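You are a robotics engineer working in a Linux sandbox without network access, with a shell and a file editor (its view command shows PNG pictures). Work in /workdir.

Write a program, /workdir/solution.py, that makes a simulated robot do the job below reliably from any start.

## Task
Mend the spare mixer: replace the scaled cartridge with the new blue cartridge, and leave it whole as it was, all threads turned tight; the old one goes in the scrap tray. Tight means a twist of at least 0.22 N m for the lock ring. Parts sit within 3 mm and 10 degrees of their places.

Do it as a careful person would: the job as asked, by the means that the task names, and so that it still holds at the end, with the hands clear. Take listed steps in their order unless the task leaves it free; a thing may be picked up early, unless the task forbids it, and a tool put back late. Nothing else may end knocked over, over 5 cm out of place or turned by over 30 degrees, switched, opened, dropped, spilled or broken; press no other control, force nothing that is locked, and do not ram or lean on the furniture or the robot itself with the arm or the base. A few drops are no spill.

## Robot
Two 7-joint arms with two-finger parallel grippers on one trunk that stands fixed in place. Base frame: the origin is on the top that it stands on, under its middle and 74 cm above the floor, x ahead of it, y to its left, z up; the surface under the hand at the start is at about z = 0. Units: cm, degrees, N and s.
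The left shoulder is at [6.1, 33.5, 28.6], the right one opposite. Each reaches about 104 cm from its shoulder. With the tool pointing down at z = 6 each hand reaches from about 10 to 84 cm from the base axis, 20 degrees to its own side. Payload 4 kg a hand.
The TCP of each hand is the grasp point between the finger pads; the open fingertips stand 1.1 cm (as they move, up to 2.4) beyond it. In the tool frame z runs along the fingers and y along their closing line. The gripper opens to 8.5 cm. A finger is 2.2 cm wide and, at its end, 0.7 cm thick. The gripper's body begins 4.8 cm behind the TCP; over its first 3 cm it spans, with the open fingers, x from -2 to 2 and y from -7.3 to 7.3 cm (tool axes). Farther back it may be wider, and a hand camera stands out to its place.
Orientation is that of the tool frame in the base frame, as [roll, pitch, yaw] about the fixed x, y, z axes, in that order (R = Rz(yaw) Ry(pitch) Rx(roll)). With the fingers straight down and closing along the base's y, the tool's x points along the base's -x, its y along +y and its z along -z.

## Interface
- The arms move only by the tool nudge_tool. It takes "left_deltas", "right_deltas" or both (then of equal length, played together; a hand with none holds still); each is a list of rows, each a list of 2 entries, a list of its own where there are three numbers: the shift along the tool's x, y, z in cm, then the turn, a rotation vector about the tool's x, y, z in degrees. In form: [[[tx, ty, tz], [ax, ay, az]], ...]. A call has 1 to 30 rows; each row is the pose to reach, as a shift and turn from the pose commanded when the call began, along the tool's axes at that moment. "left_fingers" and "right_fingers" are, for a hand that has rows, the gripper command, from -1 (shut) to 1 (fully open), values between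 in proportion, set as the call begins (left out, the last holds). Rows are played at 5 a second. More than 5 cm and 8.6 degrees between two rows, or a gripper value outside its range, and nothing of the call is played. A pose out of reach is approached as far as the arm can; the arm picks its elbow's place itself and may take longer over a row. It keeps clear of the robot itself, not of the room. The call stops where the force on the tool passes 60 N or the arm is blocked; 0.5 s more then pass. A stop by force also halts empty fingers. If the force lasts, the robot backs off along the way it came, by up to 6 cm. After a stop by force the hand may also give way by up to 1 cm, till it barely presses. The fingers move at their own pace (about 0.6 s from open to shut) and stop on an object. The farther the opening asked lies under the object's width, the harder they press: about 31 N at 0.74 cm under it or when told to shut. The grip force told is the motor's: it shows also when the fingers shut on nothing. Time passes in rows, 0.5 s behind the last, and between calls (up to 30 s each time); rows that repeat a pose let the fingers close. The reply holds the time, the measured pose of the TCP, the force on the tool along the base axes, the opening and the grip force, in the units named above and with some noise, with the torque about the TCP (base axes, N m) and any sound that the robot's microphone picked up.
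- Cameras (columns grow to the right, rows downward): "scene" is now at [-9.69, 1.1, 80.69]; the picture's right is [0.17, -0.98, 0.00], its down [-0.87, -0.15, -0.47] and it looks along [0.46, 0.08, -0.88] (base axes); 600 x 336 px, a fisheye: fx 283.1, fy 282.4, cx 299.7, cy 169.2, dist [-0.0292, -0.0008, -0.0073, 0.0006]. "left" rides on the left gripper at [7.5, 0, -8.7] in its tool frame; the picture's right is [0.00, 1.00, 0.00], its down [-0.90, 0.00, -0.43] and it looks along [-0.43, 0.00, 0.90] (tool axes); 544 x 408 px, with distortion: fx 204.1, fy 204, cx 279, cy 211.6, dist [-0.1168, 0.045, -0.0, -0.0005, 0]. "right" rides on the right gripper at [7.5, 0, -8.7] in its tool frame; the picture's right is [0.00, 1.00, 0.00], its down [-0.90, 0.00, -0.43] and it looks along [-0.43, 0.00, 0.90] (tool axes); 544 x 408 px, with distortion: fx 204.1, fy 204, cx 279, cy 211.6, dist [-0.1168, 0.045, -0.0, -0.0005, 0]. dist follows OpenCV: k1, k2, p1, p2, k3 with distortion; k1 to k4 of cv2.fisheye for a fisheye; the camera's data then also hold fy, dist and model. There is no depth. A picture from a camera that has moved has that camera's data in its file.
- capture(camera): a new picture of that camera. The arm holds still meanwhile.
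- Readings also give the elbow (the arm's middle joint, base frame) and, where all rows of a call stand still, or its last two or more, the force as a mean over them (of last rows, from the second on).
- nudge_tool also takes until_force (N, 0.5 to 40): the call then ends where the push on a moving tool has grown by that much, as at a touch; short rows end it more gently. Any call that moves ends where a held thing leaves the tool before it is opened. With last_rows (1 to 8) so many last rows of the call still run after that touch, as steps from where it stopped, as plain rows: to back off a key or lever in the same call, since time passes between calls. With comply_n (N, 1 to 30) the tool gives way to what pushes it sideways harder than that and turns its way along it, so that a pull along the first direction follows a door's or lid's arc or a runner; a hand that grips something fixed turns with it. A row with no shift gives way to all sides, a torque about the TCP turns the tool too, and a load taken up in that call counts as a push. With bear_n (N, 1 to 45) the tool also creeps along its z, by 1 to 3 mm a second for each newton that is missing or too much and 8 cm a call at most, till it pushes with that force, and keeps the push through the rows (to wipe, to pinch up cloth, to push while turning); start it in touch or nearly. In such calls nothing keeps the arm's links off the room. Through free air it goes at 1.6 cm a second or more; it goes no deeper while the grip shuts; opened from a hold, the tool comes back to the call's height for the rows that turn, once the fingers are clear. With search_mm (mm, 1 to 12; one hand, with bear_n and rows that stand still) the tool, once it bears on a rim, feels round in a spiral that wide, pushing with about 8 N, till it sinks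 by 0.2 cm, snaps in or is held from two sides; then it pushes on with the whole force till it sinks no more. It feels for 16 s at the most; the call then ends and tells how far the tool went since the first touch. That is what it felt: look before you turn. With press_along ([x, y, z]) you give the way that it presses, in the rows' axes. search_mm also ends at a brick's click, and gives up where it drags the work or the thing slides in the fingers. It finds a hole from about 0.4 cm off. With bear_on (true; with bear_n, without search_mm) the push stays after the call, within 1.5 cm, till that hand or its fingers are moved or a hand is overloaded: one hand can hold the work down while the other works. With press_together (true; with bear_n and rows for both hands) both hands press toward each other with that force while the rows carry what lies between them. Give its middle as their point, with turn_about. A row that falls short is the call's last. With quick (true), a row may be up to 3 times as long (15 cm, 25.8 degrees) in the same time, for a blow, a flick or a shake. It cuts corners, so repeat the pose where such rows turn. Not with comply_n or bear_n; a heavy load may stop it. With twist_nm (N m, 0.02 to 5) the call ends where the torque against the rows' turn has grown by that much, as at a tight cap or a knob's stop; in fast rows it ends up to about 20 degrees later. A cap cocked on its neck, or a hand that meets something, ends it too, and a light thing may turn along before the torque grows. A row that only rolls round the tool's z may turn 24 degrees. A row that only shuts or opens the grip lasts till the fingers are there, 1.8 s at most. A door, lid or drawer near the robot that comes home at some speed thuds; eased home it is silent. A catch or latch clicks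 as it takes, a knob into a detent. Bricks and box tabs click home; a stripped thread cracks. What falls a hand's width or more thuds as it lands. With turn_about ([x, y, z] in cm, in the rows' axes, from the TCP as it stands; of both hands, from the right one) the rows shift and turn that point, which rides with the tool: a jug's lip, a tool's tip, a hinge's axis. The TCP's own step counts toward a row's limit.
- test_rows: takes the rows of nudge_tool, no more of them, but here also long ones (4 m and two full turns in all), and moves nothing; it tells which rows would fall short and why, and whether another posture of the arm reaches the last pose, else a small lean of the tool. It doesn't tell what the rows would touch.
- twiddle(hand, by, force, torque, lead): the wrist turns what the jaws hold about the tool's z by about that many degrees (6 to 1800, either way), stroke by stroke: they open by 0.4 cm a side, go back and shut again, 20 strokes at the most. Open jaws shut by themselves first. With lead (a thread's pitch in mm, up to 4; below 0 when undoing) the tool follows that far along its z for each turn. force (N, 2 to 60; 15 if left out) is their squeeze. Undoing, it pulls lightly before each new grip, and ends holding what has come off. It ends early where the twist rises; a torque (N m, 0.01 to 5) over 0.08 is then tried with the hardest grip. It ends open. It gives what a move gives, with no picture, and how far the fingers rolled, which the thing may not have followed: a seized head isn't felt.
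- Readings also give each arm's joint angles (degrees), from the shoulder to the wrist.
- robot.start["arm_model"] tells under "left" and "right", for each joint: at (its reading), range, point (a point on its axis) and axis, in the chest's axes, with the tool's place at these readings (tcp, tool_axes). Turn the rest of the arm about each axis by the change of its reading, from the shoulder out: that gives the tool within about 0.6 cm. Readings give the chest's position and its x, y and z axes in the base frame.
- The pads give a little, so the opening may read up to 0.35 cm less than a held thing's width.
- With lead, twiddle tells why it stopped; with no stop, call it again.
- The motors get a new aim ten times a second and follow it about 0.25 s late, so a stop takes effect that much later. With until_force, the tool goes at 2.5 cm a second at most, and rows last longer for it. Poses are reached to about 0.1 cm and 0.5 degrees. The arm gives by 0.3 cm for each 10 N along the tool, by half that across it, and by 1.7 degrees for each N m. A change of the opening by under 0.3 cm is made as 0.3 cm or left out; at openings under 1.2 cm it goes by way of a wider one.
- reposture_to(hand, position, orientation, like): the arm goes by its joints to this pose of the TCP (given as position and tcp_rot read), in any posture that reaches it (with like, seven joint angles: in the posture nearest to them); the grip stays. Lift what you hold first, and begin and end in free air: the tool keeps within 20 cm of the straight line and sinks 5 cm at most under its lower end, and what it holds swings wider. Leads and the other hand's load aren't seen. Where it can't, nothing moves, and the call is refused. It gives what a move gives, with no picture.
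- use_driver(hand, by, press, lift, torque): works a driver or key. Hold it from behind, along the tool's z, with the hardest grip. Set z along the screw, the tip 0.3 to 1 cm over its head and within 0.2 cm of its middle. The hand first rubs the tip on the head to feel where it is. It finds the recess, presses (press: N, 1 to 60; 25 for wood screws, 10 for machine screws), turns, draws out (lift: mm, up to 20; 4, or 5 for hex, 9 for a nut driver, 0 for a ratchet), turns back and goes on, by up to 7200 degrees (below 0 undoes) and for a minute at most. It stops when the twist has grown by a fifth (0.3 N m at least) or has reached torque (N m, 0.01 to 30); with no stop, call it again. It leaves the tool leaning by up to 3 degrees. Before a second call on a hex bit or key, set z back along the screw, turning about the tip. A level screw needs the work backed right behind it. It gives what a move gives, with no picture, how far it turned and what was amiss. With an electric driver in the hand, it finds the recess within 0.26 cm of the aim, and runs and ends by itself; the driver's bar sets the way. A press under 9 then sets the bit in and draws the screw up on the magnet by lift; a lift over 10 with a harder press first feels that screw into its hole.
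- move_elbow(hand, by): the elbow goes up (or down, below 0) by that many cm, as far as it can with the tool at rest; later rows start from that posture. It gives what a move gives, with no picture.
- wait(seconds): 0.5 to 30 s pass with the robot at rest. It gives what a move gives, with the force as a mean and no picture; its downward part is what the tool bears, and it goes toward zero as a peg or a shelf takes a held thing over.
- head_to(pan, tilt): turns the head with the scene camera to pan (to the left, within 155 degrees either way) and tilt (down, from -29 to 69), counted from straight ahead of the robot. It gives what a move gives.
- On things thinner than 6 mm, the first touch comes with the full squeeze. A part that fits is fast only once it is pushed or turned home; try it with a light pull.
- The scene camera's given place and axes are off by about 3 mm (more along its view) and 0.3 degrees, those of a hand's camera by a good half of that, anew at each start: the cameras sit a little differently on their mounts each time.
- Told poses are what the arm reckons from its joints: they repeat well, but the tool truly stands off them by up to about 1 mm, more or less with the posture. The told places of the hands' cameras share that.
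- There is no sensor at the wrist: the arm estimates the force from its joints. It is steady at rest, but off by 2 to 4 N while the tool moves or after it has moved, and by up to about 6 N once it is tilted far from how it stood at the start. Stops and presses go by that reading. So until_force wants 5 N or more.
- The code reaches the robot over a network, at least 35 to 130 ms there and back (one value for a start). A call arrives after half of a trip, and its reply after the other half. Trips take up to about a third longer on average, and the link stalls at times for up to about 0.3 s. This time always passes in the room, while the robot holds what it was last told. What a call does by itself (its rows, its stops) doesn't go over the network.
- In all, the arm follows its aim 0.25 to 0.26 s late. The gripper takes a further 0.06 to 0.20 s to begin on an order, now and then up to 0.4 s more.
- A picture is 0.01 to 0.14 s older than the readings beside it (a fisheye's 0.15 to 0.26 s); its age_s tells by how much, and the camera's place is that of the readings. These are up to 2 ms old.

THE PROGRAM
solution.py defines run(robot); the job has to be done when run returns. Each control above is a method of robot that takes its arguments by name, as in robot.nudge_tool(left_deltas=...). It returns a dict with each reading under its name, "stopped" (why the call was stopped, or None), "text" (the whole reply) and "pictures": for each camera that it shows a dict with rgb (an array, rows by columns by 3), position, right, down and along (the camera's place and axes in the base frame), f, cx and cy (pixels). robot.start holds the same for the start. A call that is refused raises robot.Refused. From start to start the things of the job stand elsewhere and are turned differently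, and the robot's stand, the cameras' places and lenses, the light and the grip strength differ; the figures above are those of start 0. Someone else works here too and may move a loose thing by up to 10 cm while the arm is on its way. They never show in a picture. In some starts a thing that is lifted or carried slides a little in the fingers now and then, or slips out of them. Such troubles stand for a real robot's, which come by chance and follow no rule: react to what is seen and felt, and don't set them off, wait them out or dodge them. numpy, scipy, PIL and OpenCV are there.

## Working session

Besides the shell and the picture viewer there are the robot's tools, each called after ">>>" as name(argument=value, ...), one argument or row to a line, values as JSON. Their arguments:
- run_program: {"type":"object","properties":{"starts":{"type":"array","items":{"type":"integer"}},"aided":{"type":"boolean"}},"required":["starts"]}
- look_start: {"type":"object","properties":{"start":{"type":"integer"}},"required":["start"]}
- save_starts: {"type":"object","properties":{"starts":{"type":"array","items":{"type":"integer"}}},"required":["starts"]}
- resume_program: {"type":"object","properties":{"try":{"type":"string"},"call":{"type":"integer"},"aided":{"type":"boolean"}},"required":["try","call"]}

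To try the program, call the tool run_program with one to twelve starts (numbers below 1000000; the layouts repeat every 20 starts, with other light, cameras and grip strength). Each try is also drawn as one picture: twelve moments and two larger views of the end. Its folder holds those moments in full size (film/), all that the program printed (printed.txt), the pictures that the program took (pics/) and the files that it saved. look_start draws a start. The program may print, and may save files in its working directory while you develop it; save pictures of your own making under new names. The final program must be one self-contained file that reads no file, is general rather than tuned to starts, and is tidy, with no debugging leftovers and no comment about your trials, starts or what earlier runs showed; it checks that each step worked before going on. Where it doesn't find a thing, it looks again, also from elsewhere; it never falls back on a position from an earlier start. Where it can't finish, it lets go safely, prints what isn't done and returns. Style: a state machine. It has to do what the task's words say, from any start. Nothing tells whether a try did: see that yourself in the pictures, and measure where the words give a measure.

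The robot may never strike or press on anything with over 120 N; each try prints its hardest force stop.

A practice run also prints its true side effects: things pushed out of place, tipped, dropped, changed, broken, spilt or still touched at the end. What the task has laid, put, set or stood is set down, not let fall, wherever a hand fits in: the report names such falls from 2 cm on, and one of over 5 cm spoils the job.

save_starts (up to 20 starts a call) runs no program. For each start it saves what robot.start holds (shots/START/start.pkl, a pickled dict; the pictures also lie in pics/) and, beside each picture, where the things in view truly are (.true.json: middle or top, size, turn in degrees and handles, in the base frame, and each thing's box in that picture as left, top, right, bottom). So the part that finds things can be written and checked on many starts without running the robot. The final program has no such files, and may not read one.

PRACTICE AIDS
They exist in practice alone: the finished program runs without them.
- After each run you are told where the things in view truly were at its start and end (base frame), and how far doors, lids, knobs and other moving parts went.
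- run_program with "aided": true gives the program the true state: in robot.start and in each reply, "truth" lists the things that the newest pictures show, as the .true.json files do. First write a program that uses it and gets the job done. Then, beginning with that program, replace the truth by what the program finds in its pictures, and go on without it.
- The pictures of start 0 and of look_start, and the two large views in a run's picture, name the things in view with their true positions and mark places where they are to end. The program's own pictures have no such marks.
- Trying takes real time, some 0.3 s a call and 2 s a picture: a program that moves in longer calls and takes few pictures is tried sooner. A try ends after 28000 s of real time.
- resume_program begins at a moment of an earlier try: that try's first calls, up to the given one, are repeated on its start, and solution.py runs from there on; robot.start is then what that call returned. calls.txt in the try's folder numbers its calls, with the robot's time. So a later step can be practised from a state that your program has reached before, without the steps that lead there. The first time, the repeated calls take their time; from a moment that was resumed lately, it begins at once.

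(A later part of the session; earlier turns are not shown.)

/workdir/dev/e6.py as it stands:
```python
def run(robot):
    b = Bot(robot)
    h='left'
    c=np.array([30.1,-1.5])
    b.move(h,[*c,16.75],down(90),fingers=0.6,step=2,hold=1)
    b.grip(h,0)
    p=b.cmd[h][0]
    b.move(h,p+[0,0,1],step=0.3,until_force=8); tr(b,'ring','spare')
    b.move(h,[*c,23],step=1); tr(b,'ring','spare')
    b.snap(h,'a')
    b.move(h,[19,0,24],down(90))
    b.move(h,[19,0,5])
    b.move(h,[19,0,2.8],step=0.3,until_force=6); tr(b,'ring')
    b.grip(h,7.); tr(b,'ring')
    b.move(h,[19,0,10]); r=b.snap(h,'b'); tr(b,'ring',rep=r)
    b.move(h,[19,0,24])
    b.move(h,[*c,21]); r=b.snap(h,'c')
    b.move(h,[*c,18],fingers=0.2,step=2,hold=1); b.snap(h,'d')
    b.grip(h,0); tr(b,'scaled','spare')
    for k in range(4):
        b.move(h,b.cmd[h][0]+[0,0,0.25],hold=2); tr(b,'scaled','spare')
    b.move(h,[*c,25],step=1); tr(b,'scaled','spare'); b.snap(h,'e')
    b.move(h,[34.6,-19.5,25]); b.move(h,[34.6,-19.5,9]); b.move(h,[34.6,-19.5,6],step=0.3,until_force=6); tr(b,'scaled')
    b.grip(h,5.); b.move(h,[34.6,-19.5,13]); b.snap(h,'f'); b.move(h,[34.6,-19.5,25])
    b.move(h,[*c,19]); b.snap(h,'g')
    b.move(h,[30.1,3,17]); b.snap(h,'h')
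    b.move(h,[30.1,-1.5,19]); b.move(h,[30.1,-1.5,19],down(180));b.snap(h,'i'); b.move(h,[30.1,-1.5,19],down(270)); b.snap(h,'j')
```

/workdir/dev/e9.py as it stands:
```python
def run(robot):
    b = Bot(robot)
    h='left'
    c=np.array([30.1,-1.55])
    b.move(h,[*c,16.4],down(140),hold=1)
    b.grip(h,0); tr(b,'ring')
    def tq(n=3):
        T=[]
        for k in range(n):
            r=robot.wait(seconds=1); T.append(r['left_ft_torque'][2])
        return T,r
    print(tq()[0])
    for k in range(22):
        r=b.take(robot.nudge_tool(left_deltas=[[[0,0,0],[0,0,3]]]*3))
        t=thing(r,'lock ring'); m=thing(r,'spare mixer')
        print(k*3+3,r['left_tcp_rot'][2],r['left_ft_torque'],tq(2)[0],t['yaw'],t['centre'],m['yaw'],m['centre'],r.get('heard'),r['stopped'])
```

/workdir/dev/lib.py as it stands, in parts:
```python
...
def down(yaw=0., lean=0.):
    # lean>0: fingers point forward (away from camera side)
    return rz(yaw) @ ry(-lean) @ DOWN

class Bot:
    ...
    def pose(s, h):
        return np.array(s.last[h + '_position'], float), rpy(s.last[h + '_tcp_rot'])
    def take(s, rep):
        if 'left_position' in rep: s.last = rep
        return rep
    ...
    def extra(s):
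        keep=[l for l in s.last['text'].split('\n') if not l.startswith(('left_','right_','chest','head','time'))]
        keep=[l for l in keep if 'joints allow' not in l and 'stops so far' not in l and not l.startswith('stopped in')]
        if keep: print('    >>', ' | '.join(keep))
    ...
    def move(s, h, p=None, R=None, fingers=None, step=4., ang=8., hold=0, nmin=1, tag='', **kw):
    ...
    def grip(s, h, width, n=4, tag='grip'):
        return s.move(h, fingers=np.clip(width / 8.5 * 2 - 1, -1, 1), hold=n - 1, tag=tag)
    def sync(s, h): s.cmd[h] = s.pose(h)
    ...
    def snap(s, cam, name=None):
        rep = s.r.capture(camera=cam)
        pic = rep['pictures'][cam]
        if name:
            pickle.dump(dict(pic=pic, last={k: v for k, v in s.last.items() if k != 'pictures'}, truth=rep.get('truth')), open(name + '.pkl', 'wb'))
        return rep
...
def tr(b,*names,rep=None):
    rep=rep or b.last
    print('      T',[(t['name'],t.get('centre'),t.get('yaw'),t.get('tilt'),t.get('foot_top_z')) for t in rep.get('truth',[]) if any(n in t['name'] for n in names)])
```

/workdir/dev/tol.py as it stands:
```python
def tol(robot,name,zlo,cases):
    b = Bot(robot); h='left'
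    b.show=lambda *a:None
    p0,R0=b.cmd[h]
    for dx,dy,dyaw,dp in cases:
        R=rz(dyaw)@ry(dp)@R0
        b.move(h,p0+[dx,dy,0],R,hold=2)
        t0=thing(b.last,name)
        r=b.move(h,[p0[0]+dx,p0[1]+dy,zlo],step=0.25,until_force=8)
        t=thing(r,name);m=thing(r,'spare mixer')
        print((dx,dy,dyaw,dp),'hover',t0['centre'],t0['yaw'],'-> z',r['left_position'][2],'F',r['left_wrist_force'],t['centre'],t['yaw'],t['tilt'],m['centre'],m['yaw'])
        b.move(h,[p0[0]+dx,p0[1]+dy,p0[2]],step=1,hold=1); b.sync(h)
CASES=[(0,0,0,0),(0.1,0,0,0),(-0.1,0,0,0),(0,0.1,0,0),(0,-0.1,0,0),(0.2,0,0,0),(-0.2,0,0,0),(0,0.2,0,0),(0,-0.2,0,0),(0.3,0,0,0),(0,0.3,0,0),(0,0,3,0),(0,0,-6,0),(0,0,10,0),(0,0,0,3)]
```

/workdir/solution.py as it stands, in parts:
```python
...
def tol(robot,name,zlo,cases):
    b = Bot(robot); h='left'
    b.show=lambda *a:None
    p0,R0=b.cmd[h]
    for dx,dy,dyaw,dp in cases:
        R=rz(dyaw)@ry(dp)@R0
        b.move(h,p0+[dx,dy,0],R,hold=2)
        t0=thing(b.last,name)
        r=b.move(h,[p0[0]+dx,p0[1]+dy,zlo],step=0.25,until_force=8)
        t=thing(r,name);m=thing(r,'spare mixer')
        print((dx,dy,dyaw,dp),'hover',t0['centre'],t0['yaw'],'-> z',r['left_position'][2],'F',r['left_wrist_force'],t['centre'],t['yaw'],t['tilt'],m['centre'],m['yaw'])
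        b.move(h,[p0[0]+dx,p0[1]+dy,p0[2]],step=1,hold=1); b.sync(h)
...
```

>>> resume_program(
  try="008_start0",
  call=140,
  aided=true,
)

```text
start 0: the program ran to its end; ended at 480 s after 45 calls; force stops 0; side effects: mixer cartridge is still touched; picture: runs/013_start0/film.png
truly, at the start (base frame, cm): blue cartridge middle [33.1, 24.2, 4.4], turned 158.0 degrees; dome cover middle [30.1, -1.5, 15.3], turned -90.0 degrees; mixer handle middle [30.1, 1.9, 18.5], turned -90.0 degrees; mixer scrap top [34.6, -19.5, 1.4], turned -90.0 degrees; mixer leaflet middle [54.4, -22.8, 13.3], turned -90.0 degrees; scrap tray middle [34.6, -19.5, 2.3], turned -90.0 degrees; spare mixer middle [30.1, 3.4, 8.1], turned -90.0 degrees; mixer parts board middle [28.6, 1.0, 0.5], turned -90.0 degrees
truly, at the end (base frame, cm): blue cartridge middle [29.8, -1.7, 19.0], turned -90.0 degrees; lock ring middle [19.0, -0.1, 1.9], turned 151.0 degrees; dome cover middle [19.0, 8.0, 2.5], turned -90.0 degrees; mixer handle middle [19.1, -8.7, 2.5], turned -90.0 degrees; scaled cartridge middle [34.7, -19.7, 4.8], turned -90.0 degrees; mixer scrap top [34.6, -19.5, 1.4], turned -90.0 degrees; spare mixer middle [30.1, 3.3, 8.1], turned -90.0 degrees; mixer parts board middle [28.6, 1.0, 0.5], turned -90.0 degrees; scrap tray middle [34.6, -19.5, 2.3], turned -90.0 degrees; mixer leaflet middle [54.4, -22.8, 13.3], turned -90.0 degrees
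(0, 0, 0, 0) hover [30.2, -1.7, 19.0] -90.0 -> z 19.15 F [0.6, 0.9, 2.2] [30.1, -1.7, 15.2] -90.0 0 [30.1, 3.3, 8.1] -90.0
(0.1, 0, 0, 0) hover [30.2, -1.7, 19.0] -90.0 -> z 19.15 F [0.5, 0.3, 3.8] [30.2, -1.7, 15.2] -90.0 0 [30.1, 3.3, 8.1] -90.0
(-0.1, 0, 0, 0) hover [30.1, -1.7, 19.0] -90.0 -> z 19.16 F [2.5, 0.1, 1.8] [30.0, -1.7, 15.2] -90.0 0 [30.1, 3.3, 8.1] -90.0
(0, 0.1, 0, 0) hover [30.1, -1.6, 19.0] -90.0 -> z 19.14 F [1.0, -0.9, 2.5] [30.1, -1.6, 15.2] -90.0 0 [30.1, 3.3, 8.1] -90.0
(0, -0.1, 0, 0) hover [30.1, -1.8, 19.0] -90.0 -> z 19.15 F [0.4, 0.5, 2.4] [30.1, -1.7, 15.2] -90.0 0 [30.1, 3.3, 8.1] -90.0
(0.2, 0, 0, 0) hover [30.4, -1.6, 19.0] -90.0 -> z 22.56 F [-0.7, -0.3, 2.5] [30.4, -1.7, 18.6] -90.0 0 [30.1, 3.3, 8.1] -90.0
(-0.2, 0, 0, 0) hover [30.0, -1.6, 19.1] -90.0 -> z 19.16 F [1.8, 1.2, 2.7] [30.0, -1.7, 15.2] -90.0 0 [30.1, 3.3, 8.1] -90.0
(0, 0.2, 0, 0) hover [30.1, -1.5, 19.1] -90.0 -> z 19.15 F [1.7, -0.5, 3.9] [30.1, -1.6, 15.2] -90.0 0 [30.1, 3.3, 8.1] -90.0
(0, -0.2, 0, 0) hover [30.1, -1.8, 19.0] -90.0 -> z 19.16 F [-0.8, 3.2, 2.1] [30.1, -1.7, 15.2] -90.0 0 [30.1, 3.3, 8.1] -90.0
(0.3, 0, 0, 0) hover [30.4, -1.7, 19.1] -90.0 -> z 22.56 F [1.5, 0.9, 4.6] [30.4, -1.7, 18.6] -90.0 0 [30.1, 3.3, 8.1] -90.0
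(0, 0.3, 0, 0) hover [30.2, -1.4, 19.1] -90.0 -> z 22.55 F [1.7, -1.4, 2.6] [30.2, -1.3, 18.6] -90.0 0 [30.1, 3.3, 8.1] -90.0
(0, 0, 3, 0) hover [30.2, -1.7, 19.0] -87.0 -> z 20.02 F [-0.2, 0.8, 1.9] [30.2, -1.7, 16.1] -87.0 0 [30.1, 3.3, 8.1] -90.0
(0, 0, -6, 0) hover [30.1, -1.7, 19.1] -95.0 -> z 20.05 F [0.3, -1.0, 2.5] [30.1, -1.6, 16.1] -96.0 0 [30.1, 3.3, 8.1] -90.0
(0, 0, 10, 0) hover [30.2, -1.7, 19.0] -80.0 -> z 20.03 F [-0.1, 0.0, 1.6] [30.2, -1.7, 16.1] -80.0 0 [30.1, 3.3, 8.1] -90.0
(0, 0, 0, 3) hover [30.0, -1.6, 19.1] -90.0 -> z 22.47 F [1.6, 0.7, 0.7] [30.0, -1.6, 18.5] -90.0 4 [30.1, 3.3, 8.1] -90.0
```

```bash
cd /workdir; cat runs/013_start0/printed.txt | cut -c1-170 | head -8; (cat dev/lib.py dev/tol.py; echo "def run(robot): tol(robot,'lock ring',16.2,[c for c in CASES if c[2]==0])") > solution.py
```

```text
(0, 0, 0, 0) hover [30.2, -1.7, 19.0] -90.0 -> z 19.15 F [0.6, 0.9, 2.2] [30.1, -1.7, 15.2] -90.0 0 [30.1, 3.3, 8.1] -90.0
(0.1, 0, 0, 0) hover [30.2, -1.7, 19.0] -90.0 -> z 19.15 F [0.5, 0.3, 3.8] [30.2, -1.7, 15.2] -90.0 0 [30.1, 3.3, 8.1] -90.0
(-0.1, 0, 0, 0) hover [30.1, -1.7, 19.0] -90.0 -> z 19.16 F [2.5, 0.1, 1.8] [30.0, -1.7, 15.2] -90.0 0 [30.1, 3.3, 8.1] -90.0
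(0, 0.1, 0, 0) hover [30.1, -1.6, 19.0] -90.0 -> z 19.14 F [1.0, -0.9, 2.5] [30.1, -1.6, 15.2] -90.0 0 [30.1, 3.3, 8.1] -90.0
(0, -0.1, 0, 0) hover [30.1, -1.8, 19.0] -90.0 -> z 19.15 F [0.4, 0.5, 2.4] [30.1, -1.7, 15.2] -90.0 0 [30.1, 3.3, 8.1] -90.0
(0.2, 0, 0, 0) hover [30.4, -1.6, 19.0] -90.0 -> z 22.56 F [-0.7, -0.3, 2.5] [30.4, -1.7, 18.6] -90.0 0 [30.1, 3.3, 8.1] -90.0
(-0.2, 0, 0, 0) hover [30.0, -1.6, 19.1] -90.0 -> z 19.16 F [1.8, 1.2, 2.7] [30.0, -1.7, 15.2] -90.0 0 [30.1, 3.3, 8.1] -90.0
(0, 0.2, 0, 0) hover [30.1, -1.5, 19.1] -90.0 -> z 19.15 F [1.7, -0.5, 3.9] [30.1, -1.6, 15.2] -90.0 0 [30.1, 3.3, 8.1] -90.0
```

>>> resume_program(
  try="009_start0",
  call=157,
  aided=true,
)

```text
start 0: the program ran to its end; ended at 474 s after 36 calls; force stops 0; side effects: mixer ring is still touched; picture: runs/014_start0/film.png
truly, at the start (base frame, cm): blue cartridge middle [33.1, 24.2, 4.4], turned 158.0 degrees; dome cover middle [30.1, -1.5, 15.3], turned -90.0 degrees; mixer handle middle [30.1, 1.9, 18.5], turned -90.0 degrees; mixer scrap top [34.6, -19.5, 1.4], turned -90.0 degrees; mixer leaflet middle [54.4, -22.8, 13.3], turned -90.0 degrees; scrap tray middle [34.6, -19.5, 2.3], turned -90.0 degrees; spare mixer middle [30.1, 3.4, 8.1], turned -90.0 degrees; mixer parts board middle [28.6, 1.0, 0.5], turned -90.0 degrees
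truly, at the end (base frame, cm): blue cartridge middle [30.0, -1.6, 15.2], turned -95.0 degrees; lock ring middle [30.0, -1.4, 17.4], turned 147.0 degrees; dome cover middle [19.0, 8.1, 2.5], turned -90.0 degrees; mixer handle middle [19.1, -8.6, 2.5], turned -90.0 degrees; scaled cartridge middle [34.7, -19.6, 4.8], turned -90.0 degrees; mixer scrap top [34.6, -19.5, 1.4], turned -90.0 degrees; spare mixer middle [30.0, 3.4, 8.1], turned -91.0 degrees; mixer parts board middle [28.6, 1.0, 0.5], turned -90.0 degrees; scrap tray middle [34.6, -19.5, 2.3], turned -90.0 degrees; mixer leaflet middle [54.4, -22.8, 13.3], turned -90.0 degrees
(0, 0, 0, 0) hover [30.1, -1.5, 17.5] 151.0 -> z 16.8 F [1.7, -1.2, 1.5] [30.1, -1.5, 15.4] 150.0 0 [30.1, 3.3, 8.1] -90.0
(0.1, 0, 0, 0) hover [30.2, -1.5, 17.4] 150.0 -> z 17.51 F [-0.4, 0.1, 0.3] [30.2, -1.5, 16.1] 149.0 3 [30.1, 3.3, 8.1] -90.0
(-0.1, 0, 0, 0) hover [30.1, -1.4, 17.4] 149.0 -> z 16.84 F [0.0, -1.2, 1.2] [30.1, -1.5, 15.4] 148.0 0 [30.1, 3.3, 8.1] -90.0
(0, 0.1, 0, 0) hover [30.1, -1.4, 17.4] 147.0 -> z 16.84 F [1.4, -0.2, 3.3] [30.0, -1.5, 15.4] 147.0 0 [30.0, 3.4, 8.1] -91.0
(0, -0.1, 0, 0) hover [30.1, -1.6, 17.4] 147.0 -> z 17.6 F [0.9, 1.1, 1.0] [30.1, -1.6, 16.2] 147.0 0 [30.0, 3.4, 8.1] -91.0
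(0.2, 0, 0, 0) hover [30.3, -1.5, 17.4] 147.0 -> z 17.6 F [1.8, 0.5, 4.1] [30.3, -1.5, 16.2] 147.0 0 [30.0, 3.4, 8.1] -91.0
(-0.2, 0, 0, 0) hover [29.9, -1.4, 17.4] 147.0 -> z 16.84 F [1.7, 0.4, 2.5] [30.0, -1.5, 15.4] 147.0 0 [30.0, 3.4, 8.1] -91.0
(0, 0.2, 0, 0) hover [30.1, -1.3, 17.4] 147.0 -> z 17.6 F [1.4, -0.3, 3.9] [30.1, -1.3, 16.1] 147.0 1 [30.0, 3.4, 8.1] -91.0
(0, -0.2, 0, 0) hover [30.1, -1.7, 17.4] 147.0 -> z 17.62 F [-0.5, -1.4, 3.2] [30.1, -1.7, 16.2] 147.0 0 [30.0, 3.4, 8.1] -91.0
(0.3, 0, 0, 0) hover [30.4, -1.6, 17.4] 147.0 -> z 17.62 F [1.1, 1.3, 1.7] [30.3, -1.6, 16.2] 147.0 1 [30.0, 3.4, 8.1] -91.0
(0, 0.3, 0, 0) hover [30.2, -1.2, 17.4] 147.0 -> z 17.6 F [0.4, -0.8, 2.6] [30.2, -1.2, 16.2] 147.0 1 [30.0, 3.4, 8.1] -91.0
(0, 0, 0, 3) hover [30.0, -1.5, 17.4] 147.0 -> z 17.45 F [1.5, 1.1, -2.4] [30.0, -1.5, 16.0] 147.0 3 [30.0, 3.4, 8.1] -91.0
```

```bash
cd /workdir; (cat dev/lib.py dev/tol.py; echo "def run(robot): tol(robot,'dome cover',15.9,[c for c in CASES if c[2]==0])") > solution.py
```

```text
(no output)
```

>>> resume_program(
  try="011_start0",
  call=170,
  aided=true,
)

```text
start 0: the program ran to its end; ended at 608 s after 36 calls; force stops 0; side effects: mixer dome is still touched; picture: runs/015_start0/film.png
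truly, at the start (base frame, cm): blue cartridge middle [33.1, 24.2, 4.4], turned 158.0 degrees; dome cover middle [30.1, -1.5, 15.3], turned -90.0 degrees; mixer handle middle [30.1, 1.9, 18.5], turned -90.0 degrees; mixer scrap top [34.6, -19.5, 1.4], turned -90.0 degrees; mixer leaflet middle [54.4, -22.8, 13.3], turned -90.0 degrees; scrap tray middle [34.6, -19.5, 2.3], turned -90.0 degrees; spare mixer middle [30.1, 3.4, 8.1], turned -90.0 degrees; mixer parts board middle [28.6, 1.0, 0.5], turned -90.0 degrees
truly, at the end (base frame, cm): blue cartridge middle [30.1, -1.7, 15.2], turned -89.0 degrees; lock ring middle [30.1, -1.5, 14.9], turned 133.0 degrees; dome cover middle [30.0, -1.6, 18.0], turned -90.0 degrees; mixer handle middle [19.1, -8.7, 2.5], turned -90.0 degrees; scaled cartridge middle [34.7, -19.7, 4.8], turned -90.0 degrees; mixer scrap top [34.6, -19.5, 1.4], turned -90.0 degrees; spare mixer middle [30.1, 3.3, 8.1], turned -90.0 degrees; mixer parts board middle [28.6, 1.0, 0.5], turned -90.0 degrees; scrap tray middle [34.6, -19.5, 2.3], turned -90.0 degrees; mixer leaflet middle [54.4, -22.8, 13.3], turned -90.0 degrees
(0, 0, 0, 0) hover [30.1, -1.5, 17.9] -90.0 -> z 16.45 F [0.3, 0.3, 1.9] [30.1, -1.6, 15.4] -90.0 0 [30.1, 3.3, 8.1] -90.0
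(0.1, 0, 0, 0) hover [30.2, -1.5, 17.9] -90.0 -> z 16.44 F [1.6, 0.2, 2.5] [30.2, -1.5, 15.4] -90.0 0 [30.1, 3.3, 8.1] -90.0
(-0.1, 0, 0, 0) hover [30.0, -1.6, 18.0] -90.0 -> z 16.46 F [0.5, -0.2, 2.5] [30.1, -1.6, 15.4] -90.0 1 [30.1, 3.3, 8.1] -90.0
(0, 0.1, 0, 0) hover [30.0, -1.5, 17.9] -90.0 -> z 16.44 F [-0.1, 1.0, 1.2] [30.1, -1.5, 15.4] -90.0 0 [30.1, 3.3, 8.1] -90.0
(0, -0.1, 0, 0) hover [30.1, -1.7, 17.9] -90.0 -> z 16.44 F [0.1, 3.4, 2.9] [30.1, -1.6, 15.4] -90.0 0 [30.1, 3.3, 8.1] -90.0
(0.2, 0, 0, 0) hover [30.3, -1.5, 17.9] -90.0 -> z 18.24 F [0.1, -1.6, 1.0] [30.3, -1.6, 17.2] -90.0 1 [30.1, 3.3, 8.1] -90.0
(-0.2, 0, 0, 0) hover [29.9, -1.6, 18.0] -90.0 -> z 18.26 F [1.5, -0.2, 3.1] [29.9, -1.5, 17.3] -90.0 0 [30.1, 3.3, 8.1] -90.0
(0, 0.2, 0, 0) hover [30.0, -1.3, 17.9] -90.0 -> z 18.27 F [0.1, 0.5, 0.4] [30.0, -1.3, 17.2] -90.0 1 [30.1, 3.3, 8.1] -90.0
(0, -0.2, 0, 0) hover [30.1, -1.6, 18.0] -90.0 -> z 16.42 F [1.1, 0.6, 1.6] [30.1, -1.6, 15.4] -90.0 0 [30.1, 3.3, 8.1] -90.0
(0.3, 0, 0, 0) hover [30.3, -1.6, 18.0] -90.0 -> z 18.25 F [0.5, -0.1, 2.5] [30.3, -1.6, 17.2] -90.0 0 [30.1, 3.3, 8.1] -90.0
(0, 0.3, 0, 0) hover [30.0, -1.3, 17.9] -90.0 -> z 18.26 F [-0.6, 1.4, 3.0] [30.1, -1.2, 17.2] -90.0 1 [30.1, 3.3, 8.1] -90.0
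(0, 0, 0, 3) hover [30.0, -1.5, 18.0] -90.0 -> z 18.36 F [1.4, 0.9, 0.6] [30.0, -1.5, 17.4] -90.0 3 [30.1, 3.3, 8.1] -90.0
```

```bash
cd /workdir; (cat dev/lib.py dev/tol.py; echo "def run(robot): tol(robot,'mixer handle',19.1,CASES)") > solution.py
```

```text
(no output)
```

>>> resume_program(
  try="011_start0",
  call=184,
  aided=true,
)

```text
start 0: the program ran to its end; ended at 646 s after 45 calls; force stops 0; side effects: mixer lever is still touched; picture: runs/016_start0/film.png
truly, at the start (base frame, cm): blue cartridge middle [33.1, 24.2, 4.4], turned 158.0 degrees; dome cover middle [30.1, -1.5, 15.3], turned -90.0 degrees; mixer handle middle [30.1, 1.9, 18.5], turned -90.0 degrees; mixer scrap top [34.6, -19.5, 1.4], turned -90.0 degrees; mixer leaflet middle [54.4, -22.8, 13.3], turned -90.0 degrees; scrap tray middle [34.6, -19.5, 2.3], turned -90.0 degrees; spare mixer middle [30.1, 3.4, 8.1], turned -90.0 degrees; mixer parts board middle [28.6, 1.0, 0.5], turned -90.0 degrees
truly, at the end (base frame, cm): blue cartridge middle [30.1, -1.7, 15.2], turned -89.0 degrees; dome cover middle [30.1, -1.6, 15.4], turned -90.0 degrees; mixer handle middle [30.0, 1.8, 20.9], turned -90.0 degrees; scaled cartridge middle [34.7, -19.7, 4.8], turned -90.0 degrees; mixer scrap top [34.6, -19.5, 1.4], turned -90.0 degrees; spare mixer middle [30.1, 3.3, 8.1], turned -90.0 degrees; mixer parts board middle [28.6, 1.0, 0.5], turned -90.0 degrees; scrap tray middle [34.6, -19.5, 2.3], turned -90.0 degrees; mixer leaflet middle [54.4, -22.8, 13.3], turned -90.0 degrees
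(0, 0, 0, 0) hover [30.1, 1.8, 20.9] -90.0 -> z 19.67 F [0.1, 0.0, 1.6] [30.1, 1.8, 18.6] -90.0 0 [30.1, 3.3, 8.1] -90.0
(0.1, 0, 0, 0) hover [30.2, 1.9, 20.9] -90.0 -> z 19.66 F [1.6, 1.5, 3.6] [30.1, 1.9, 18.6] -90.0 0 [30.1, 3.3, 8.1] -90.0
(-0.1, 0, 0, 0) hover [30.0, 1.9, 20.9] -90.0 -> z 19.67 F [3.9, 0.2, 3.7] [30.1, 1.8, 18.6] -90.0 0 [30.1, 3.3, 8.1] -90.0
(0, 0.1, 0, 0) hover [30.1, 2.0, 20.9] -90.0 -> z 19.67 F [-0.2, -2.7, 2.0] [30.1, 1.9, 18.6] -90.0 0 [30.1, 3.3, 8.1] -90.0
(0, -0.1, 0, 0) hover [30.1, 1.8, 20.9] -90.0 -> z 19.67 F [2.6, 0.9, 2.6] [30.1, 1.8, 18.6] -90.0 0 [30.1, 3.3, 8.1] -90.0
(0.2, 0, 0, 0) hover [30.3, 1.9, 20.9] -90.0 -> z 21.11 F [0.8, 1.0, 2.3] [30.3, 1.9, 20.1] -90.0 0 [30.1, 3.3, 8.1] -90.0
(-0.2, 0, 0, 0) hover [29.9, 1.8, 20.9] -90.0 -> z 21.1 F [0.8, 0.0, 1.5] [30.0, 1.8, 20.1] -90.0 0 [30.1, 3.3, 8.1] -90.0
(0, 0.2, 0, 0) hover [30.0, 2.1, 20.9] -90.0 -> z 21.05 F [0.4, -0.4, 0.7] [30.1, 2.0, 20.0] -90.0 0 [30.1, 3.3, 8.1] -90.0
(0, -0.2, 0, 0) hover [30.1, 1.7, 20.9] -90.0 -> z 21.11 F [-0.7, 0.5, 2.7] [30.1, 1.6, 20.1] -90.0 0 [30.1, 3.3, 8.1] -90.0
(0.3, 0, 0, 0) hover [30.4, 1.9, 20.9] -90.0 -> z 21.11 F [1.1, 1.5, 1.0] [30.4, 1.8, 20.1] -90.0 0 [30.1, 3.3, 8.1] -90.0
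(0, 0.3, 0, 0) hover [30.1, 2.1, 20.9] -90.0 -> z 21.11 F [-0.1, 0.5, 3.0] [30.0, 2.1, 20.1] -90.0 0 [30.1, 3.3, 8.1] -90.0
(0, 0, 3, 0) hover [29.8, 1.9, 20.8] -87.0 -> z 19.68 F [1.2, -1.0, 2.8] [29.9, 1.9, 18.6] -87.0 0 [30.1, 3.3, 8.1] -90.0
(0, 0, -6, 0) hover [30.4, 1.8, 20.9] -96.0 -> z 19.68 F [2.7, -0.6, 2.2] [30.5, 1.8, 18.6] -96.0 0 [30.1, 3.3, 8.1] -90.0
(0, 0, 10, 0) hover [29.5, 1.8, 20.9] -80.0 -> z 20.94 F [-0.4, -0.6, 3.2] [29.6, 1.8, 19.9] -80.0 0 [30.1, 3.3, 8.1] -90.0
(0, 0, 0, 3) hover [30.0, 1.8, 20.9] -90.0 -> z 21.15 F [1.2, 0.7, 3.0] [30.0, 1.8, 20.1] -90.0 3 [30.1, 3.3, 8.1] -90.0
```

```bash
cd /workdir; cat > dev/a1.py <<'EOF'
NAMES=['blue cartridge','lock ring','dome cover','mixer handle','scaled cartridge','spare mixer','scrap tray']
class A(Bot):
    def __init__(s,robot):
        s.T={}; s.held=None; s.rel=None; s.k=0; s.data=[]
        Bot.__init__(s,robot); s.note(robot.start)
    def show(s,h,tag=''):
        L=s.last
        if L['stopped'] and 'as much as was asked' not in L['stopped']: print('!! STOP',tag,L['time'],L[h+'_position'],L['stopped'])
    def extra(s):
        keep=[l for l in s.last['text'].split('\n') if not l.startswith(('left_','right_','chest','head','time','stopped in','stops so')) and 'joints allow' not in l]
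        if keep: print('    >>',s.last['time'], ' | '.join(keep))
    def take(s,rep):
        Bot.take(s,rep); s.note(rep); return rep
    def note(s,rep):
        p,R=s.pose('left')
        for t in rep.get('truth') or []:
            n=t['name']
            if n not in NAMES: continue
            o=s.T.get(n)
            if n==s.held:
                rel=R.T@(np.array(t['centre'])-p)
                if s.rel is None: s.rel=(rel,t['tilt'])
                elif np.linalg.norm(rel-s.rel[0])>0.2 or abs(t['tilt']-s.rel[1])>2:
                    print('!! INHAND',s.last['time'],n,np.round(rel-s.rel[0],2),'tilt',t['tilt'],t['centre'],'tcp',p,'op',s.last['left_opening']); s.rel=(rel,t['tilt'])
            elif o and (np.linalg.norm(np.array(o['centre'])-t['centre'])>0.25 or abs((o['yaw']-t['yaw']+180)%360-180)>3):
                print('!! MOVED',s.last['time'],n,o['centre'],o['yaw'],'->',t['centre'],t['yaw'],t['tilt'],'tcp',p)
            s.T[n]=t
    def look(s,tag,cam='left'):
        rep=s.r.capture(camera=cam); s.note(rep)
        pic=rep['pictures'][cam]
        s.data.append(dict(tag=tag,pic=pic,last={k:v for k,v in s.last.items() if k not in('pictures','truth')},truth=rep.get('truth'),known=dict(s.T),held=s.held))
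    def axis(s,n):
        t=s.T[n]; a=np.radians(t['yaw']); u=np.array([np.cos(a),np.sin(a)])
        k={'spare mixer':4.87,'mixer handle':3.38,'blue cartridge':-0.15,'scaled cartridge':-0.15}.get(n,0)
        return np.array(t['centre'][:2])+k*u
    def go(s,xy=None,z=None,yaw=None,**kw):
        h='left'; p,R=s.cmd[h]; p=p.copy()
        if xy is not None: p[:2]=xy
        if z is not None: p[2]=z
        if yaw is not None:
            while abs(yaw-s.yaw)>120:
                s.yaw+=np.sign(yaw-s.yaw)*100; s.move(h,None,down(s.yaw))
            s.yaw=yaw
        r=s.move(h,p,down(s.yaw),**kw)
        if not r['stopped'] and not kw.get('bear_n') and np.linalg.norm(s.pose(h)[0]-p)>0.15 and not s.held=='x':
            s.sync(h); r=s.move(h,p,down(s.yaw),hold=1)
        return r
def W(w): return w/8.5*2-1
class Lost(Exception): pass
def run(robot):
    b=A(robot); b.yaw=0
    try: job(b)
    except Lost as e:
        print('LOST',e); b.held=None
        robot.wait(seconds=2); b.go(z=30,fingers=1); b.look('lost'); b.look('lost','scene'); print([(n,t['centre'],t['yaw'],t['tilt']) for n,t in b.T.items()])
    finally: pickle.dump(b.data,open('data.pkl','wb'))
def job(b):
    h='left'
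    b.take(b.r.head_to(pan=0,tilt=62)); 
    c=b.axis('spare mixer')
    b.move('right',[33,c[1]-41,34],down(-50))
    b.look('scene','scene')
    print('right elbow',b.last['right_elbow'],b.last['right_joint angles'])
    def take(n,w):
        b.grip(h,0); b.held=n; b.rel=None; b.note(b.last)
        if abs(b.last['left_opening']-w)>0.3: raise Lost(n+' grip %s'%b.last['left_opening'])
    def chk(w):
        if abs(b.last['left_opening']-w)>0.3: raise Lost('%s op %s t %s'%(b.held,b.last['left_opening'],b.last['time']))
    def put(n,w,xy,z,yaw=None):
        b.go(xy,yaw=yaw); chk(w); b.go(z=z+1.5); chk(w); b.look('low '+n); b.go(z=z-1,step=0.3,until_force=6); chk(w)
        b.grip(h,min(8.5,w+2)); b.held=None; b.sync(h); b.go(z=z+6); b.look('put '+n); b.go(z=24)
    b.go(c,30,90); b.look('mixer0'); b.go(yaw=270); b.look('mixer0'); b.go(yaw=90); c=b.axis('spare mixer')
    b.go(c,23); b.look('mixer1'); c=b.axis('spare mixer')
    b.go(c,19.6,fingers=W(5.5),hold=1); take('mixer handle',3.4); b.look('grip handle'); b.go(z=24,step=1); chk(3.4); b.look('lift handle')
    put('mixer handle',3.4,c+[-10.5,-15],3.6)
    b.go(c,21); b.look('mixer2'); c=b.axis('dome cover')
    b.go(c,16.3,fingers=W(7.5),hold=1); take('dome cover',5.5); b.look('grip dome'); b.go(z=23,step=1); chk(5.5); b.look('lift dome')
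    put('dome cover',5.5,c+[-3.5,-11],3.5)
    b.go(c,20); b.look('mixer3'); b.go(yaw=270); b.look('mixer3'); b.go(yaw=0); b.look('mixer3'); c=b.axis('lock ring')
    z=16.3
    for k in range(6):
        b.go(c,z,0,fingers=W(6.4),hold=1); take('lock ring',4.87)
        rows=[[[0,0,-0.15*270/360*i/18],[0,0,-15*i]] for i in range(1,19)]
        r=b.take(b.r.nudge_tool(left_deltas=rows)); b.show(h); b.extra(); z+=0.1125; b.yaw=270; b.cmd[h]=(np.r_[c,z],down(270))
        print('undo',k,b.T['lock ring']['foot_top_z'],b.T['lock ring']['yaw'],r['left_wrist_force'],r['left_joint angles'],r['left_elbow'])
        if k>=2:
            r=b.move(h,[*c,z+0.9],step=0.15,until_force=6); print('pull',r['left_position'],r['stopped'] and 'stop',b.T['spare mixer']['centre'])
            if not r['stopped']: break
            b.move(h,[*c,z])
        b.grip(h,6.4); b.held=None; b.sync(h)
    b.look('grip ring'); b.go(z=23,step=1); chk(4.87); b.look('lift ring')
    put('lock ring',4.87,c+[-10.5,1],3.2,180)
    b.go(c,21,90); b.look('mixer4'); c=b.axis('scaled cartridge')
    b.go(c,19.2,fingers=W(3),hold=1); take('scaled cartridge',0.9); b.look('grip old'); b.go(z=25,step=1); chk(0.9); b.look('lift old')
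    t=np.array(b.T['scrap tray']['centre'][:2]); put('scaled cartridge',0.9,t,8.8)
    b.go(c,19.5); b.look('mixer5'); b.go(z=25)
    n='blue cartridge'
    b.look('scene2','scene'); b.go(b.axis(n),25); b.look('far blue')
    for k in range(3):
        a=b.axis(n); ky=b.T[n]['yaw']
        yaw=min([y for y in (ky+90*i for i in range(-4,8)) if 45<=y<=315],key=lambda y:abs(y-180)+(0 if abs((y-ky)%360-180)<1 else 200))
        b.go(a,25,yaw); b.go(z=13); b.look('near blue')
        if np.linalg.norm(b.axis(n)-a)<0.2: break
    u=np.array([np.cos(np.radians(yaw)),np.sin(np.radians(yaw))])
    b.go(a+6*u,z=16); b.look('above blue'); b.go(a,13)
    b.go(z=8.4,fingers=W(3),hold=1); b.look('at blue'); take(n,0.9); b.look('grip blue'); b.go(z=25); chk(0.9); b.look('lift blue')
    yin=(yaw-ky+b.T['spare mixer']['yaw'])%360
    if yin>315: yin-=360
    def seat(n,w,zh,zlo,yaw,zok):
        c=b.axis('spare mixer'); b.go(c,yaw=yaw); chk(w); b.go(z=zh,hold=2); chk(w); b.look('hover '+n)
        for k in range(5):
            c=b.axis('spare mixer'); b.go(b.cmd[h][0][:2]+c-b.axis(n),zh,hold=1)
            r=b.go(z=zlo,step=0.25,until_force=7); chk(w)
            print('seat',n,r['left_position'],b.T[n]['foot_top_z'],b.T[n]['tilt'],b.T[n]['yaw'])
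            if b.T[n]['foot_top_z'][0]<zok: b.look('seated '+n); return
            b.go(z=zh)
        raise Lost('no seat')
    seat(n,0.9,23.3,18.4,yin,12)
    b.grip(h,3); b.held=None; b.sync(h); b.go(z=22,yaw=90); b.look('mixer6'); b.go(z=24)
    def fetch(n,w,z,yaw):
        for k in range(3):
            a=b.axis(n)
            if n=='mixer handle': yaw=(b.T[n]['yaw']+180)%360
            b.go(a,24,yaw); b.look('far '+n); b.go(z=z+6); b.look('near '+n)
            if np.linalg.norm(b.axis(n)-a)<0.2: break
        b.go(z=z,fingers=W(w+2),hold=1); b.look('at '+n); take(n,w); b.look('grip2 '+n); b.go(z=24); chk(w); b.look('lift2 '+n)
    fetch('lock ring',4.87,3.3,180)
    seat('lock ring',4.87,19,16,270,14.7)
    c=b.cmd[h][0][:2]; z=b.pose(h)[0][2]-0.05
    for k in range(7):
        rows=[[[0,0,0.15*270/360*i/27],[0,0,10*i]] for i in range(1,28)]
        r=b.take(b.r.nudge_tool(left_deltas=rows,twist_nm=0.35)); b.extra()
        print('do',k,b.T['lock ring']['foot_top_z'],b.T['lock ring']['yaw'],r['left_tcp_rot'],r['left_wrist_force'],r['left_ft_torque'],r['stopped'],b.T['spare mixer']['centre'],b.T['spare mixer']['yaw'])
        st=r['stopped']
        if st: print([b.r.wait(seconds=0.5)['left_ft_torque'][2] for i in range(4)])
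        b.grip(h,6.4); b.held=None; b.sync(h); b.yaw=(r['left_tcp_rot'][2]+180+45)%360-45
        if st: break
        z-=0.1125; b.go(c,z,270,hold=1); take('lock ring',4.87)
    b.go(z=21); b.go(yaw=90); b.look('mixer7'); b.go(z=24)
    def press(w,z):
        c=b.axis('spare mixer'); b.go(c,z+1.5,fingers=W(w),hold=2); r=b.go(z=z-0.6,step=0.25,until_force=6); print('touch',r['left_position'])
        r=b.move(h,hold=9,bear_n=27); print('pressed',r['left_position'],r['left_wrist_force'],r.get('heard'))
        b.move(h,b.cmd[h][0]+[0,0,3]); b.sync(h)
    fetch('dome cover',5.5,3.5,90); seat('dome cover',5.5,19.3,15.8,90,14.1)
    b.grip(h,7.5); b.held=None; b.sync(h); b.go(z=20.5); press(3.0,19.1); b.look('mixer8'); b.go(z=24)
    fetch('mixer handle',3.4,3.6,90); seat('mixer handle',3.4,22,19,90,17.3)
    b.grip(h,5.5); b.held=None; b.sync(h); b.go(z=23.5); press(0.0,21.9); b.look('mixer9'); b.go(z=30); b.look('end')
    print('END',[(n,t['centre'],t['yaw'],t['tilt']) for n,t in b.T.items()])
EOF
cat dev/lib.py dev/a1.py > solution.py
```

```text
(no output)
```

>>> run_program(
  starts=[1],
  aided=true,
)

```text
start 1: the program ran to its end; ended at 221 s after 146 calls; force stops 2, the hardest at 60 N; side effects: none; picture: runs/017_start1/film.png
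truly, at the start (base frame, cm): blue cartridge middle [34.6, 26.5, 4.4], turned -15.0 degrees; dome cover middle [35.1, -1.5, 15.3], turned -90.0 degrees; mixer handle middle [35.1, 1.9, 18.5], turned -90.0 degrees; mixer scrap top [39.6, -19.5, 1.4], turned -90.0 degrees; spare mixer middle [35.1, 3.4, 8.1], turned -90.0 degrees; tidy tray middle [56.6, -14.0, 78.2], turned -90.0 degrees; tidy parts board middle [59.1, -14.0, 78.7], turned -90.0 degrees; mixer parts board middle [33.6, 1.0, 0.5], turned -90.0 degrees; sponge cradle middle [53.1, -34.0, 79.1], turned -95.0 degrees; scrap tray middle [39.6, -19.5, 2.3], turned -90.0 degrees
truly, at the end (base frame, cm): blue cartridge middle [35.2, -1.7, 15.2], turned -90.0 degrees; lock ring middle [24.7, -0.6, 1.9], turned -179.0 degrees; dome cover middle [31.6, -12.5, 2.5], turned -90.0 degrees; mixer handle middle [24.6, -13.0, 2.5], turned -90.0 degrees; scaled cartridge middle [39.6, -19.7, 4.8], turned -90.0 degrees; mixer scrap top [39.6, -19.5, 1.4], turned -90.0 degrees; spare mixer middle [35.1, 3.4, 8.1], turned -90.0 degrees; mixer parts board middle [33.6, 1.0, 0.5], turned -90.0 degrees; scrap tray middle [39.6, -19.5, 2.3], turned -90.0 degrees; mixer leaflet middle [62.1, -22.8, 13.3], turned -93.0 degrees
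right elbow [3.28, -34.0, 70.61] [7.7, -4.2, 25.2, 104.2, 1.9, 79.7, 147.1]
    >> 23.6 heard: pop
    >> 42.5 heard: pop
undo 0 [14.2, 15.9] -180.0 [-0.3, 0.4, 1.6] [84.1, 35.5, 53.6, 99.5, -32.1, 61.6, -109.8] [9.39, 8.4, 62.5]
undo 1 [14.3, 16.0] 90.0 [-0.6, -0.1, -0.7] [86.0, 36.9, 57.4, 99.4, -34.6, 63.3, -107.3] [8.59, 7.4, 61.9]
undo 2 [14.4, 16.1] 0.0 [-1.0, 0.5, 0.8] [87.0, 37.7, 59.4, 99.0, -35.3, 64.4, -107.0] [8.19, 6.89, 61.49]
pull [35.12, -1.47, 16.66] stop [35.1, 3.4, 8.1]
undo 3 [14.5, 16.3] -89.0 [2.8, 2.0, 0.1] [87.4, 37.8, 60.2, 99.3, -36.1, 64.7, -106.5] [8.1, 6.89, 61.5]
pull [34.99, -1.45, 17.68] None [35.1, 3.4, 8.1]
!! STOP move 142.4 [24.66, -0.65, 6.8] stopped in row 5 (left hand): the force on the tool passed its limit at 60 N (the readings are from after the stop); the commanded pose is now the measured one
!! INHAND 145.3 lock ring [-0.07 -0.04  3.49] tilt 0 [24.7, -0.6, 1.9] tcp [24.72 -0.64  6.77] op 6.93
!! MOVED 180.5 blue cartridge [34.6, 26.5, 4.4] -15.0 -> [34.0, 23.8, 4.4] -14.0 0 tcp [34.35 26.66 12.99]
!! MOVED 181.5 blue cartridge [34.0, 23.8, 4.4] -14.0 -> [33.0, 19.6, 4.4] -13.0 0 tcp [34.53 26.5  13.03]
seat blue cartridge [35.06, -1.49, 19.24] [11.8, 18.6] 0 -90.0
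!! STOP move 212.4 [24.69, -0.51, 6.86] stopped in row 3 (left hand): the force on the tool passed its limit at 60 N (the readings are from after the stop); the commanded pose is now the measured one
LOST lock ring grip 0.0
[('blue cartridge', [35.2, -1.7, 15.2], -90.0, 0), ('dome cover', [31.6, -12.5, 2.5], -90.0, 0), ('mixer handle', [24.6, -13.0, 2.5], -90.0, 0), ('spare mixer', [35.1, 3.4, 8.1], -90.0, 0), ('scrap tray', [39.6, -19.5, 2.3], -90.0, 0), ('scaled cartridge', [39.6, -19.7, 4.8], -90.0, 0), ('lock ring', [24.7, -0.6, 1.9], -179.0, 0)]
```

```bash
cd /workdir; cut -c1-230 runs/017_start1/printed.txt | head -40
```

```text
right elbow [3.28, -34.0, 70.61] [7.7, -4.2, 25.2, 104.2, 1.9, 79.7, 147.1]
    >> 23.6 heard: pop
    >> 42.5 heard: pop
undo 0 [14.2, 15.9] -180.0 [-0.3, 0.4, 1.6] [84.1, 35.5, 53.6, 99.5, -32.1, 61.6, -109.8] [9.39, 8.4, 62.5]
undo 1 [14.3, 16.0] 90.0 [-0.6, -0.1, -0.7] [86.0, 36.9, 57.4, 99.4, -34.6, 63.3, -107.3] [8.59, 7.4, 61.9]
undo 2 [14.4, 16.1] 0.0 [-1.0, 0.5, 0.8] [87.0, 37.7, 59.4, 99.0, -35.3, 64.4, -107.0] [8.19, 6.89, 61.49]
pull [35.12, -1.47, 16.66] stop [35.1, 3.4, 8.1]
undo 3 [14.5, 16.3] -89.0 [2.8, 2.0, 0.1] [87.4, 37.8, 60.2, 99.3, -36.1, 64.7, -106.5] [8.1, 6.89, 61.5]
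pull [34.99, -1.45, 17.68] None [35.1, 3.4, 8.1]
!! STOP move 142.4 [24.66, -0.65, 6.8] stopped in row 5 (left hand): the force on the tool passed its limit at 60 N (the readings are from after the stop); the commanded pose is now the measured one
!! INHAND 145.3 lock ring [-0.07 -0.04  3.49] tilt 0 [24.7, -0.6, 1.9] tcp [24.72 -0.64  6.77] op 6.93
!! MOVED 180.5 blue cartridge [34.6, 26.5, 4.4] -15.0 -> [34.0, 23.8, 4.4] -14.0 0 tcp [34.35 26.66 12.99]
!! MOVED 181.5 blue cartridge [34.0, 23.8, 4.4] -14.0 -> [33.0, 19.6, 4.4] -13.0 0 tcp [34.53 26.5  13.03]
seat blue cartridge [35.06, -1.49, 19.24] [11.8, 18.6] 0 -90.0
!! STOP move 212.4 [24.69, -0.51, 6.86] stopped in row 3 (left hand): the force on the tool passed its limit at 60 N (the readings are from after the stop); the commanded pose is now the measured one
LOST lock ring grip 0.0
[('blue cartridge', [35.2, -1.7, 15.2], -90.0, 0), ('dome cover', [31.6, -12.5, 2.5], -90.0, 0), ('mixer handle', [24.6, -13.0, 2.5], -90.0, 0), ('spare mixer', [35.1, 3.4, 8.1], -90.0, 0), ('scrap tray', [39.6, -19.5, 2.3], -90.0
```

```bash
cd /workdir; sed -i "s/c+\[-10.5,-15\]/c+[-11,-0.5]/; s/c+\[-3.5,-11\]/c+[-10,-9]/; s/c+\[-10.5,1\]/c+[-10,-17.5]/" dev/a1.py; python3 - <<'EOF'
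s=open('/workdir/dev/a1.py').read()
s=s.replace("""    for k in range(3):
        a=b.axis(n); ky""","""    for k in range(4):
        a=b.axis(n); ky""")
s=s.replace("b.go(a,25,yaw); b.go(z=13)","b.go(z=25); b.go(a,25,yaw); b.go(z=13)")
s=s.replace("b.go(a,24,yaw); b.look('far '+n)","b.go(z=24); b.go(a,24,yaw); b.look('far '+n)")
s=s.replace("        print('undo',k,","        if 0: print('undo',k,")
open('/workdir/dev/a1.py','w').write(s)
EOF
cat dev/lib.py dev/a1.py > solution.py
```

```text
(no output)
```

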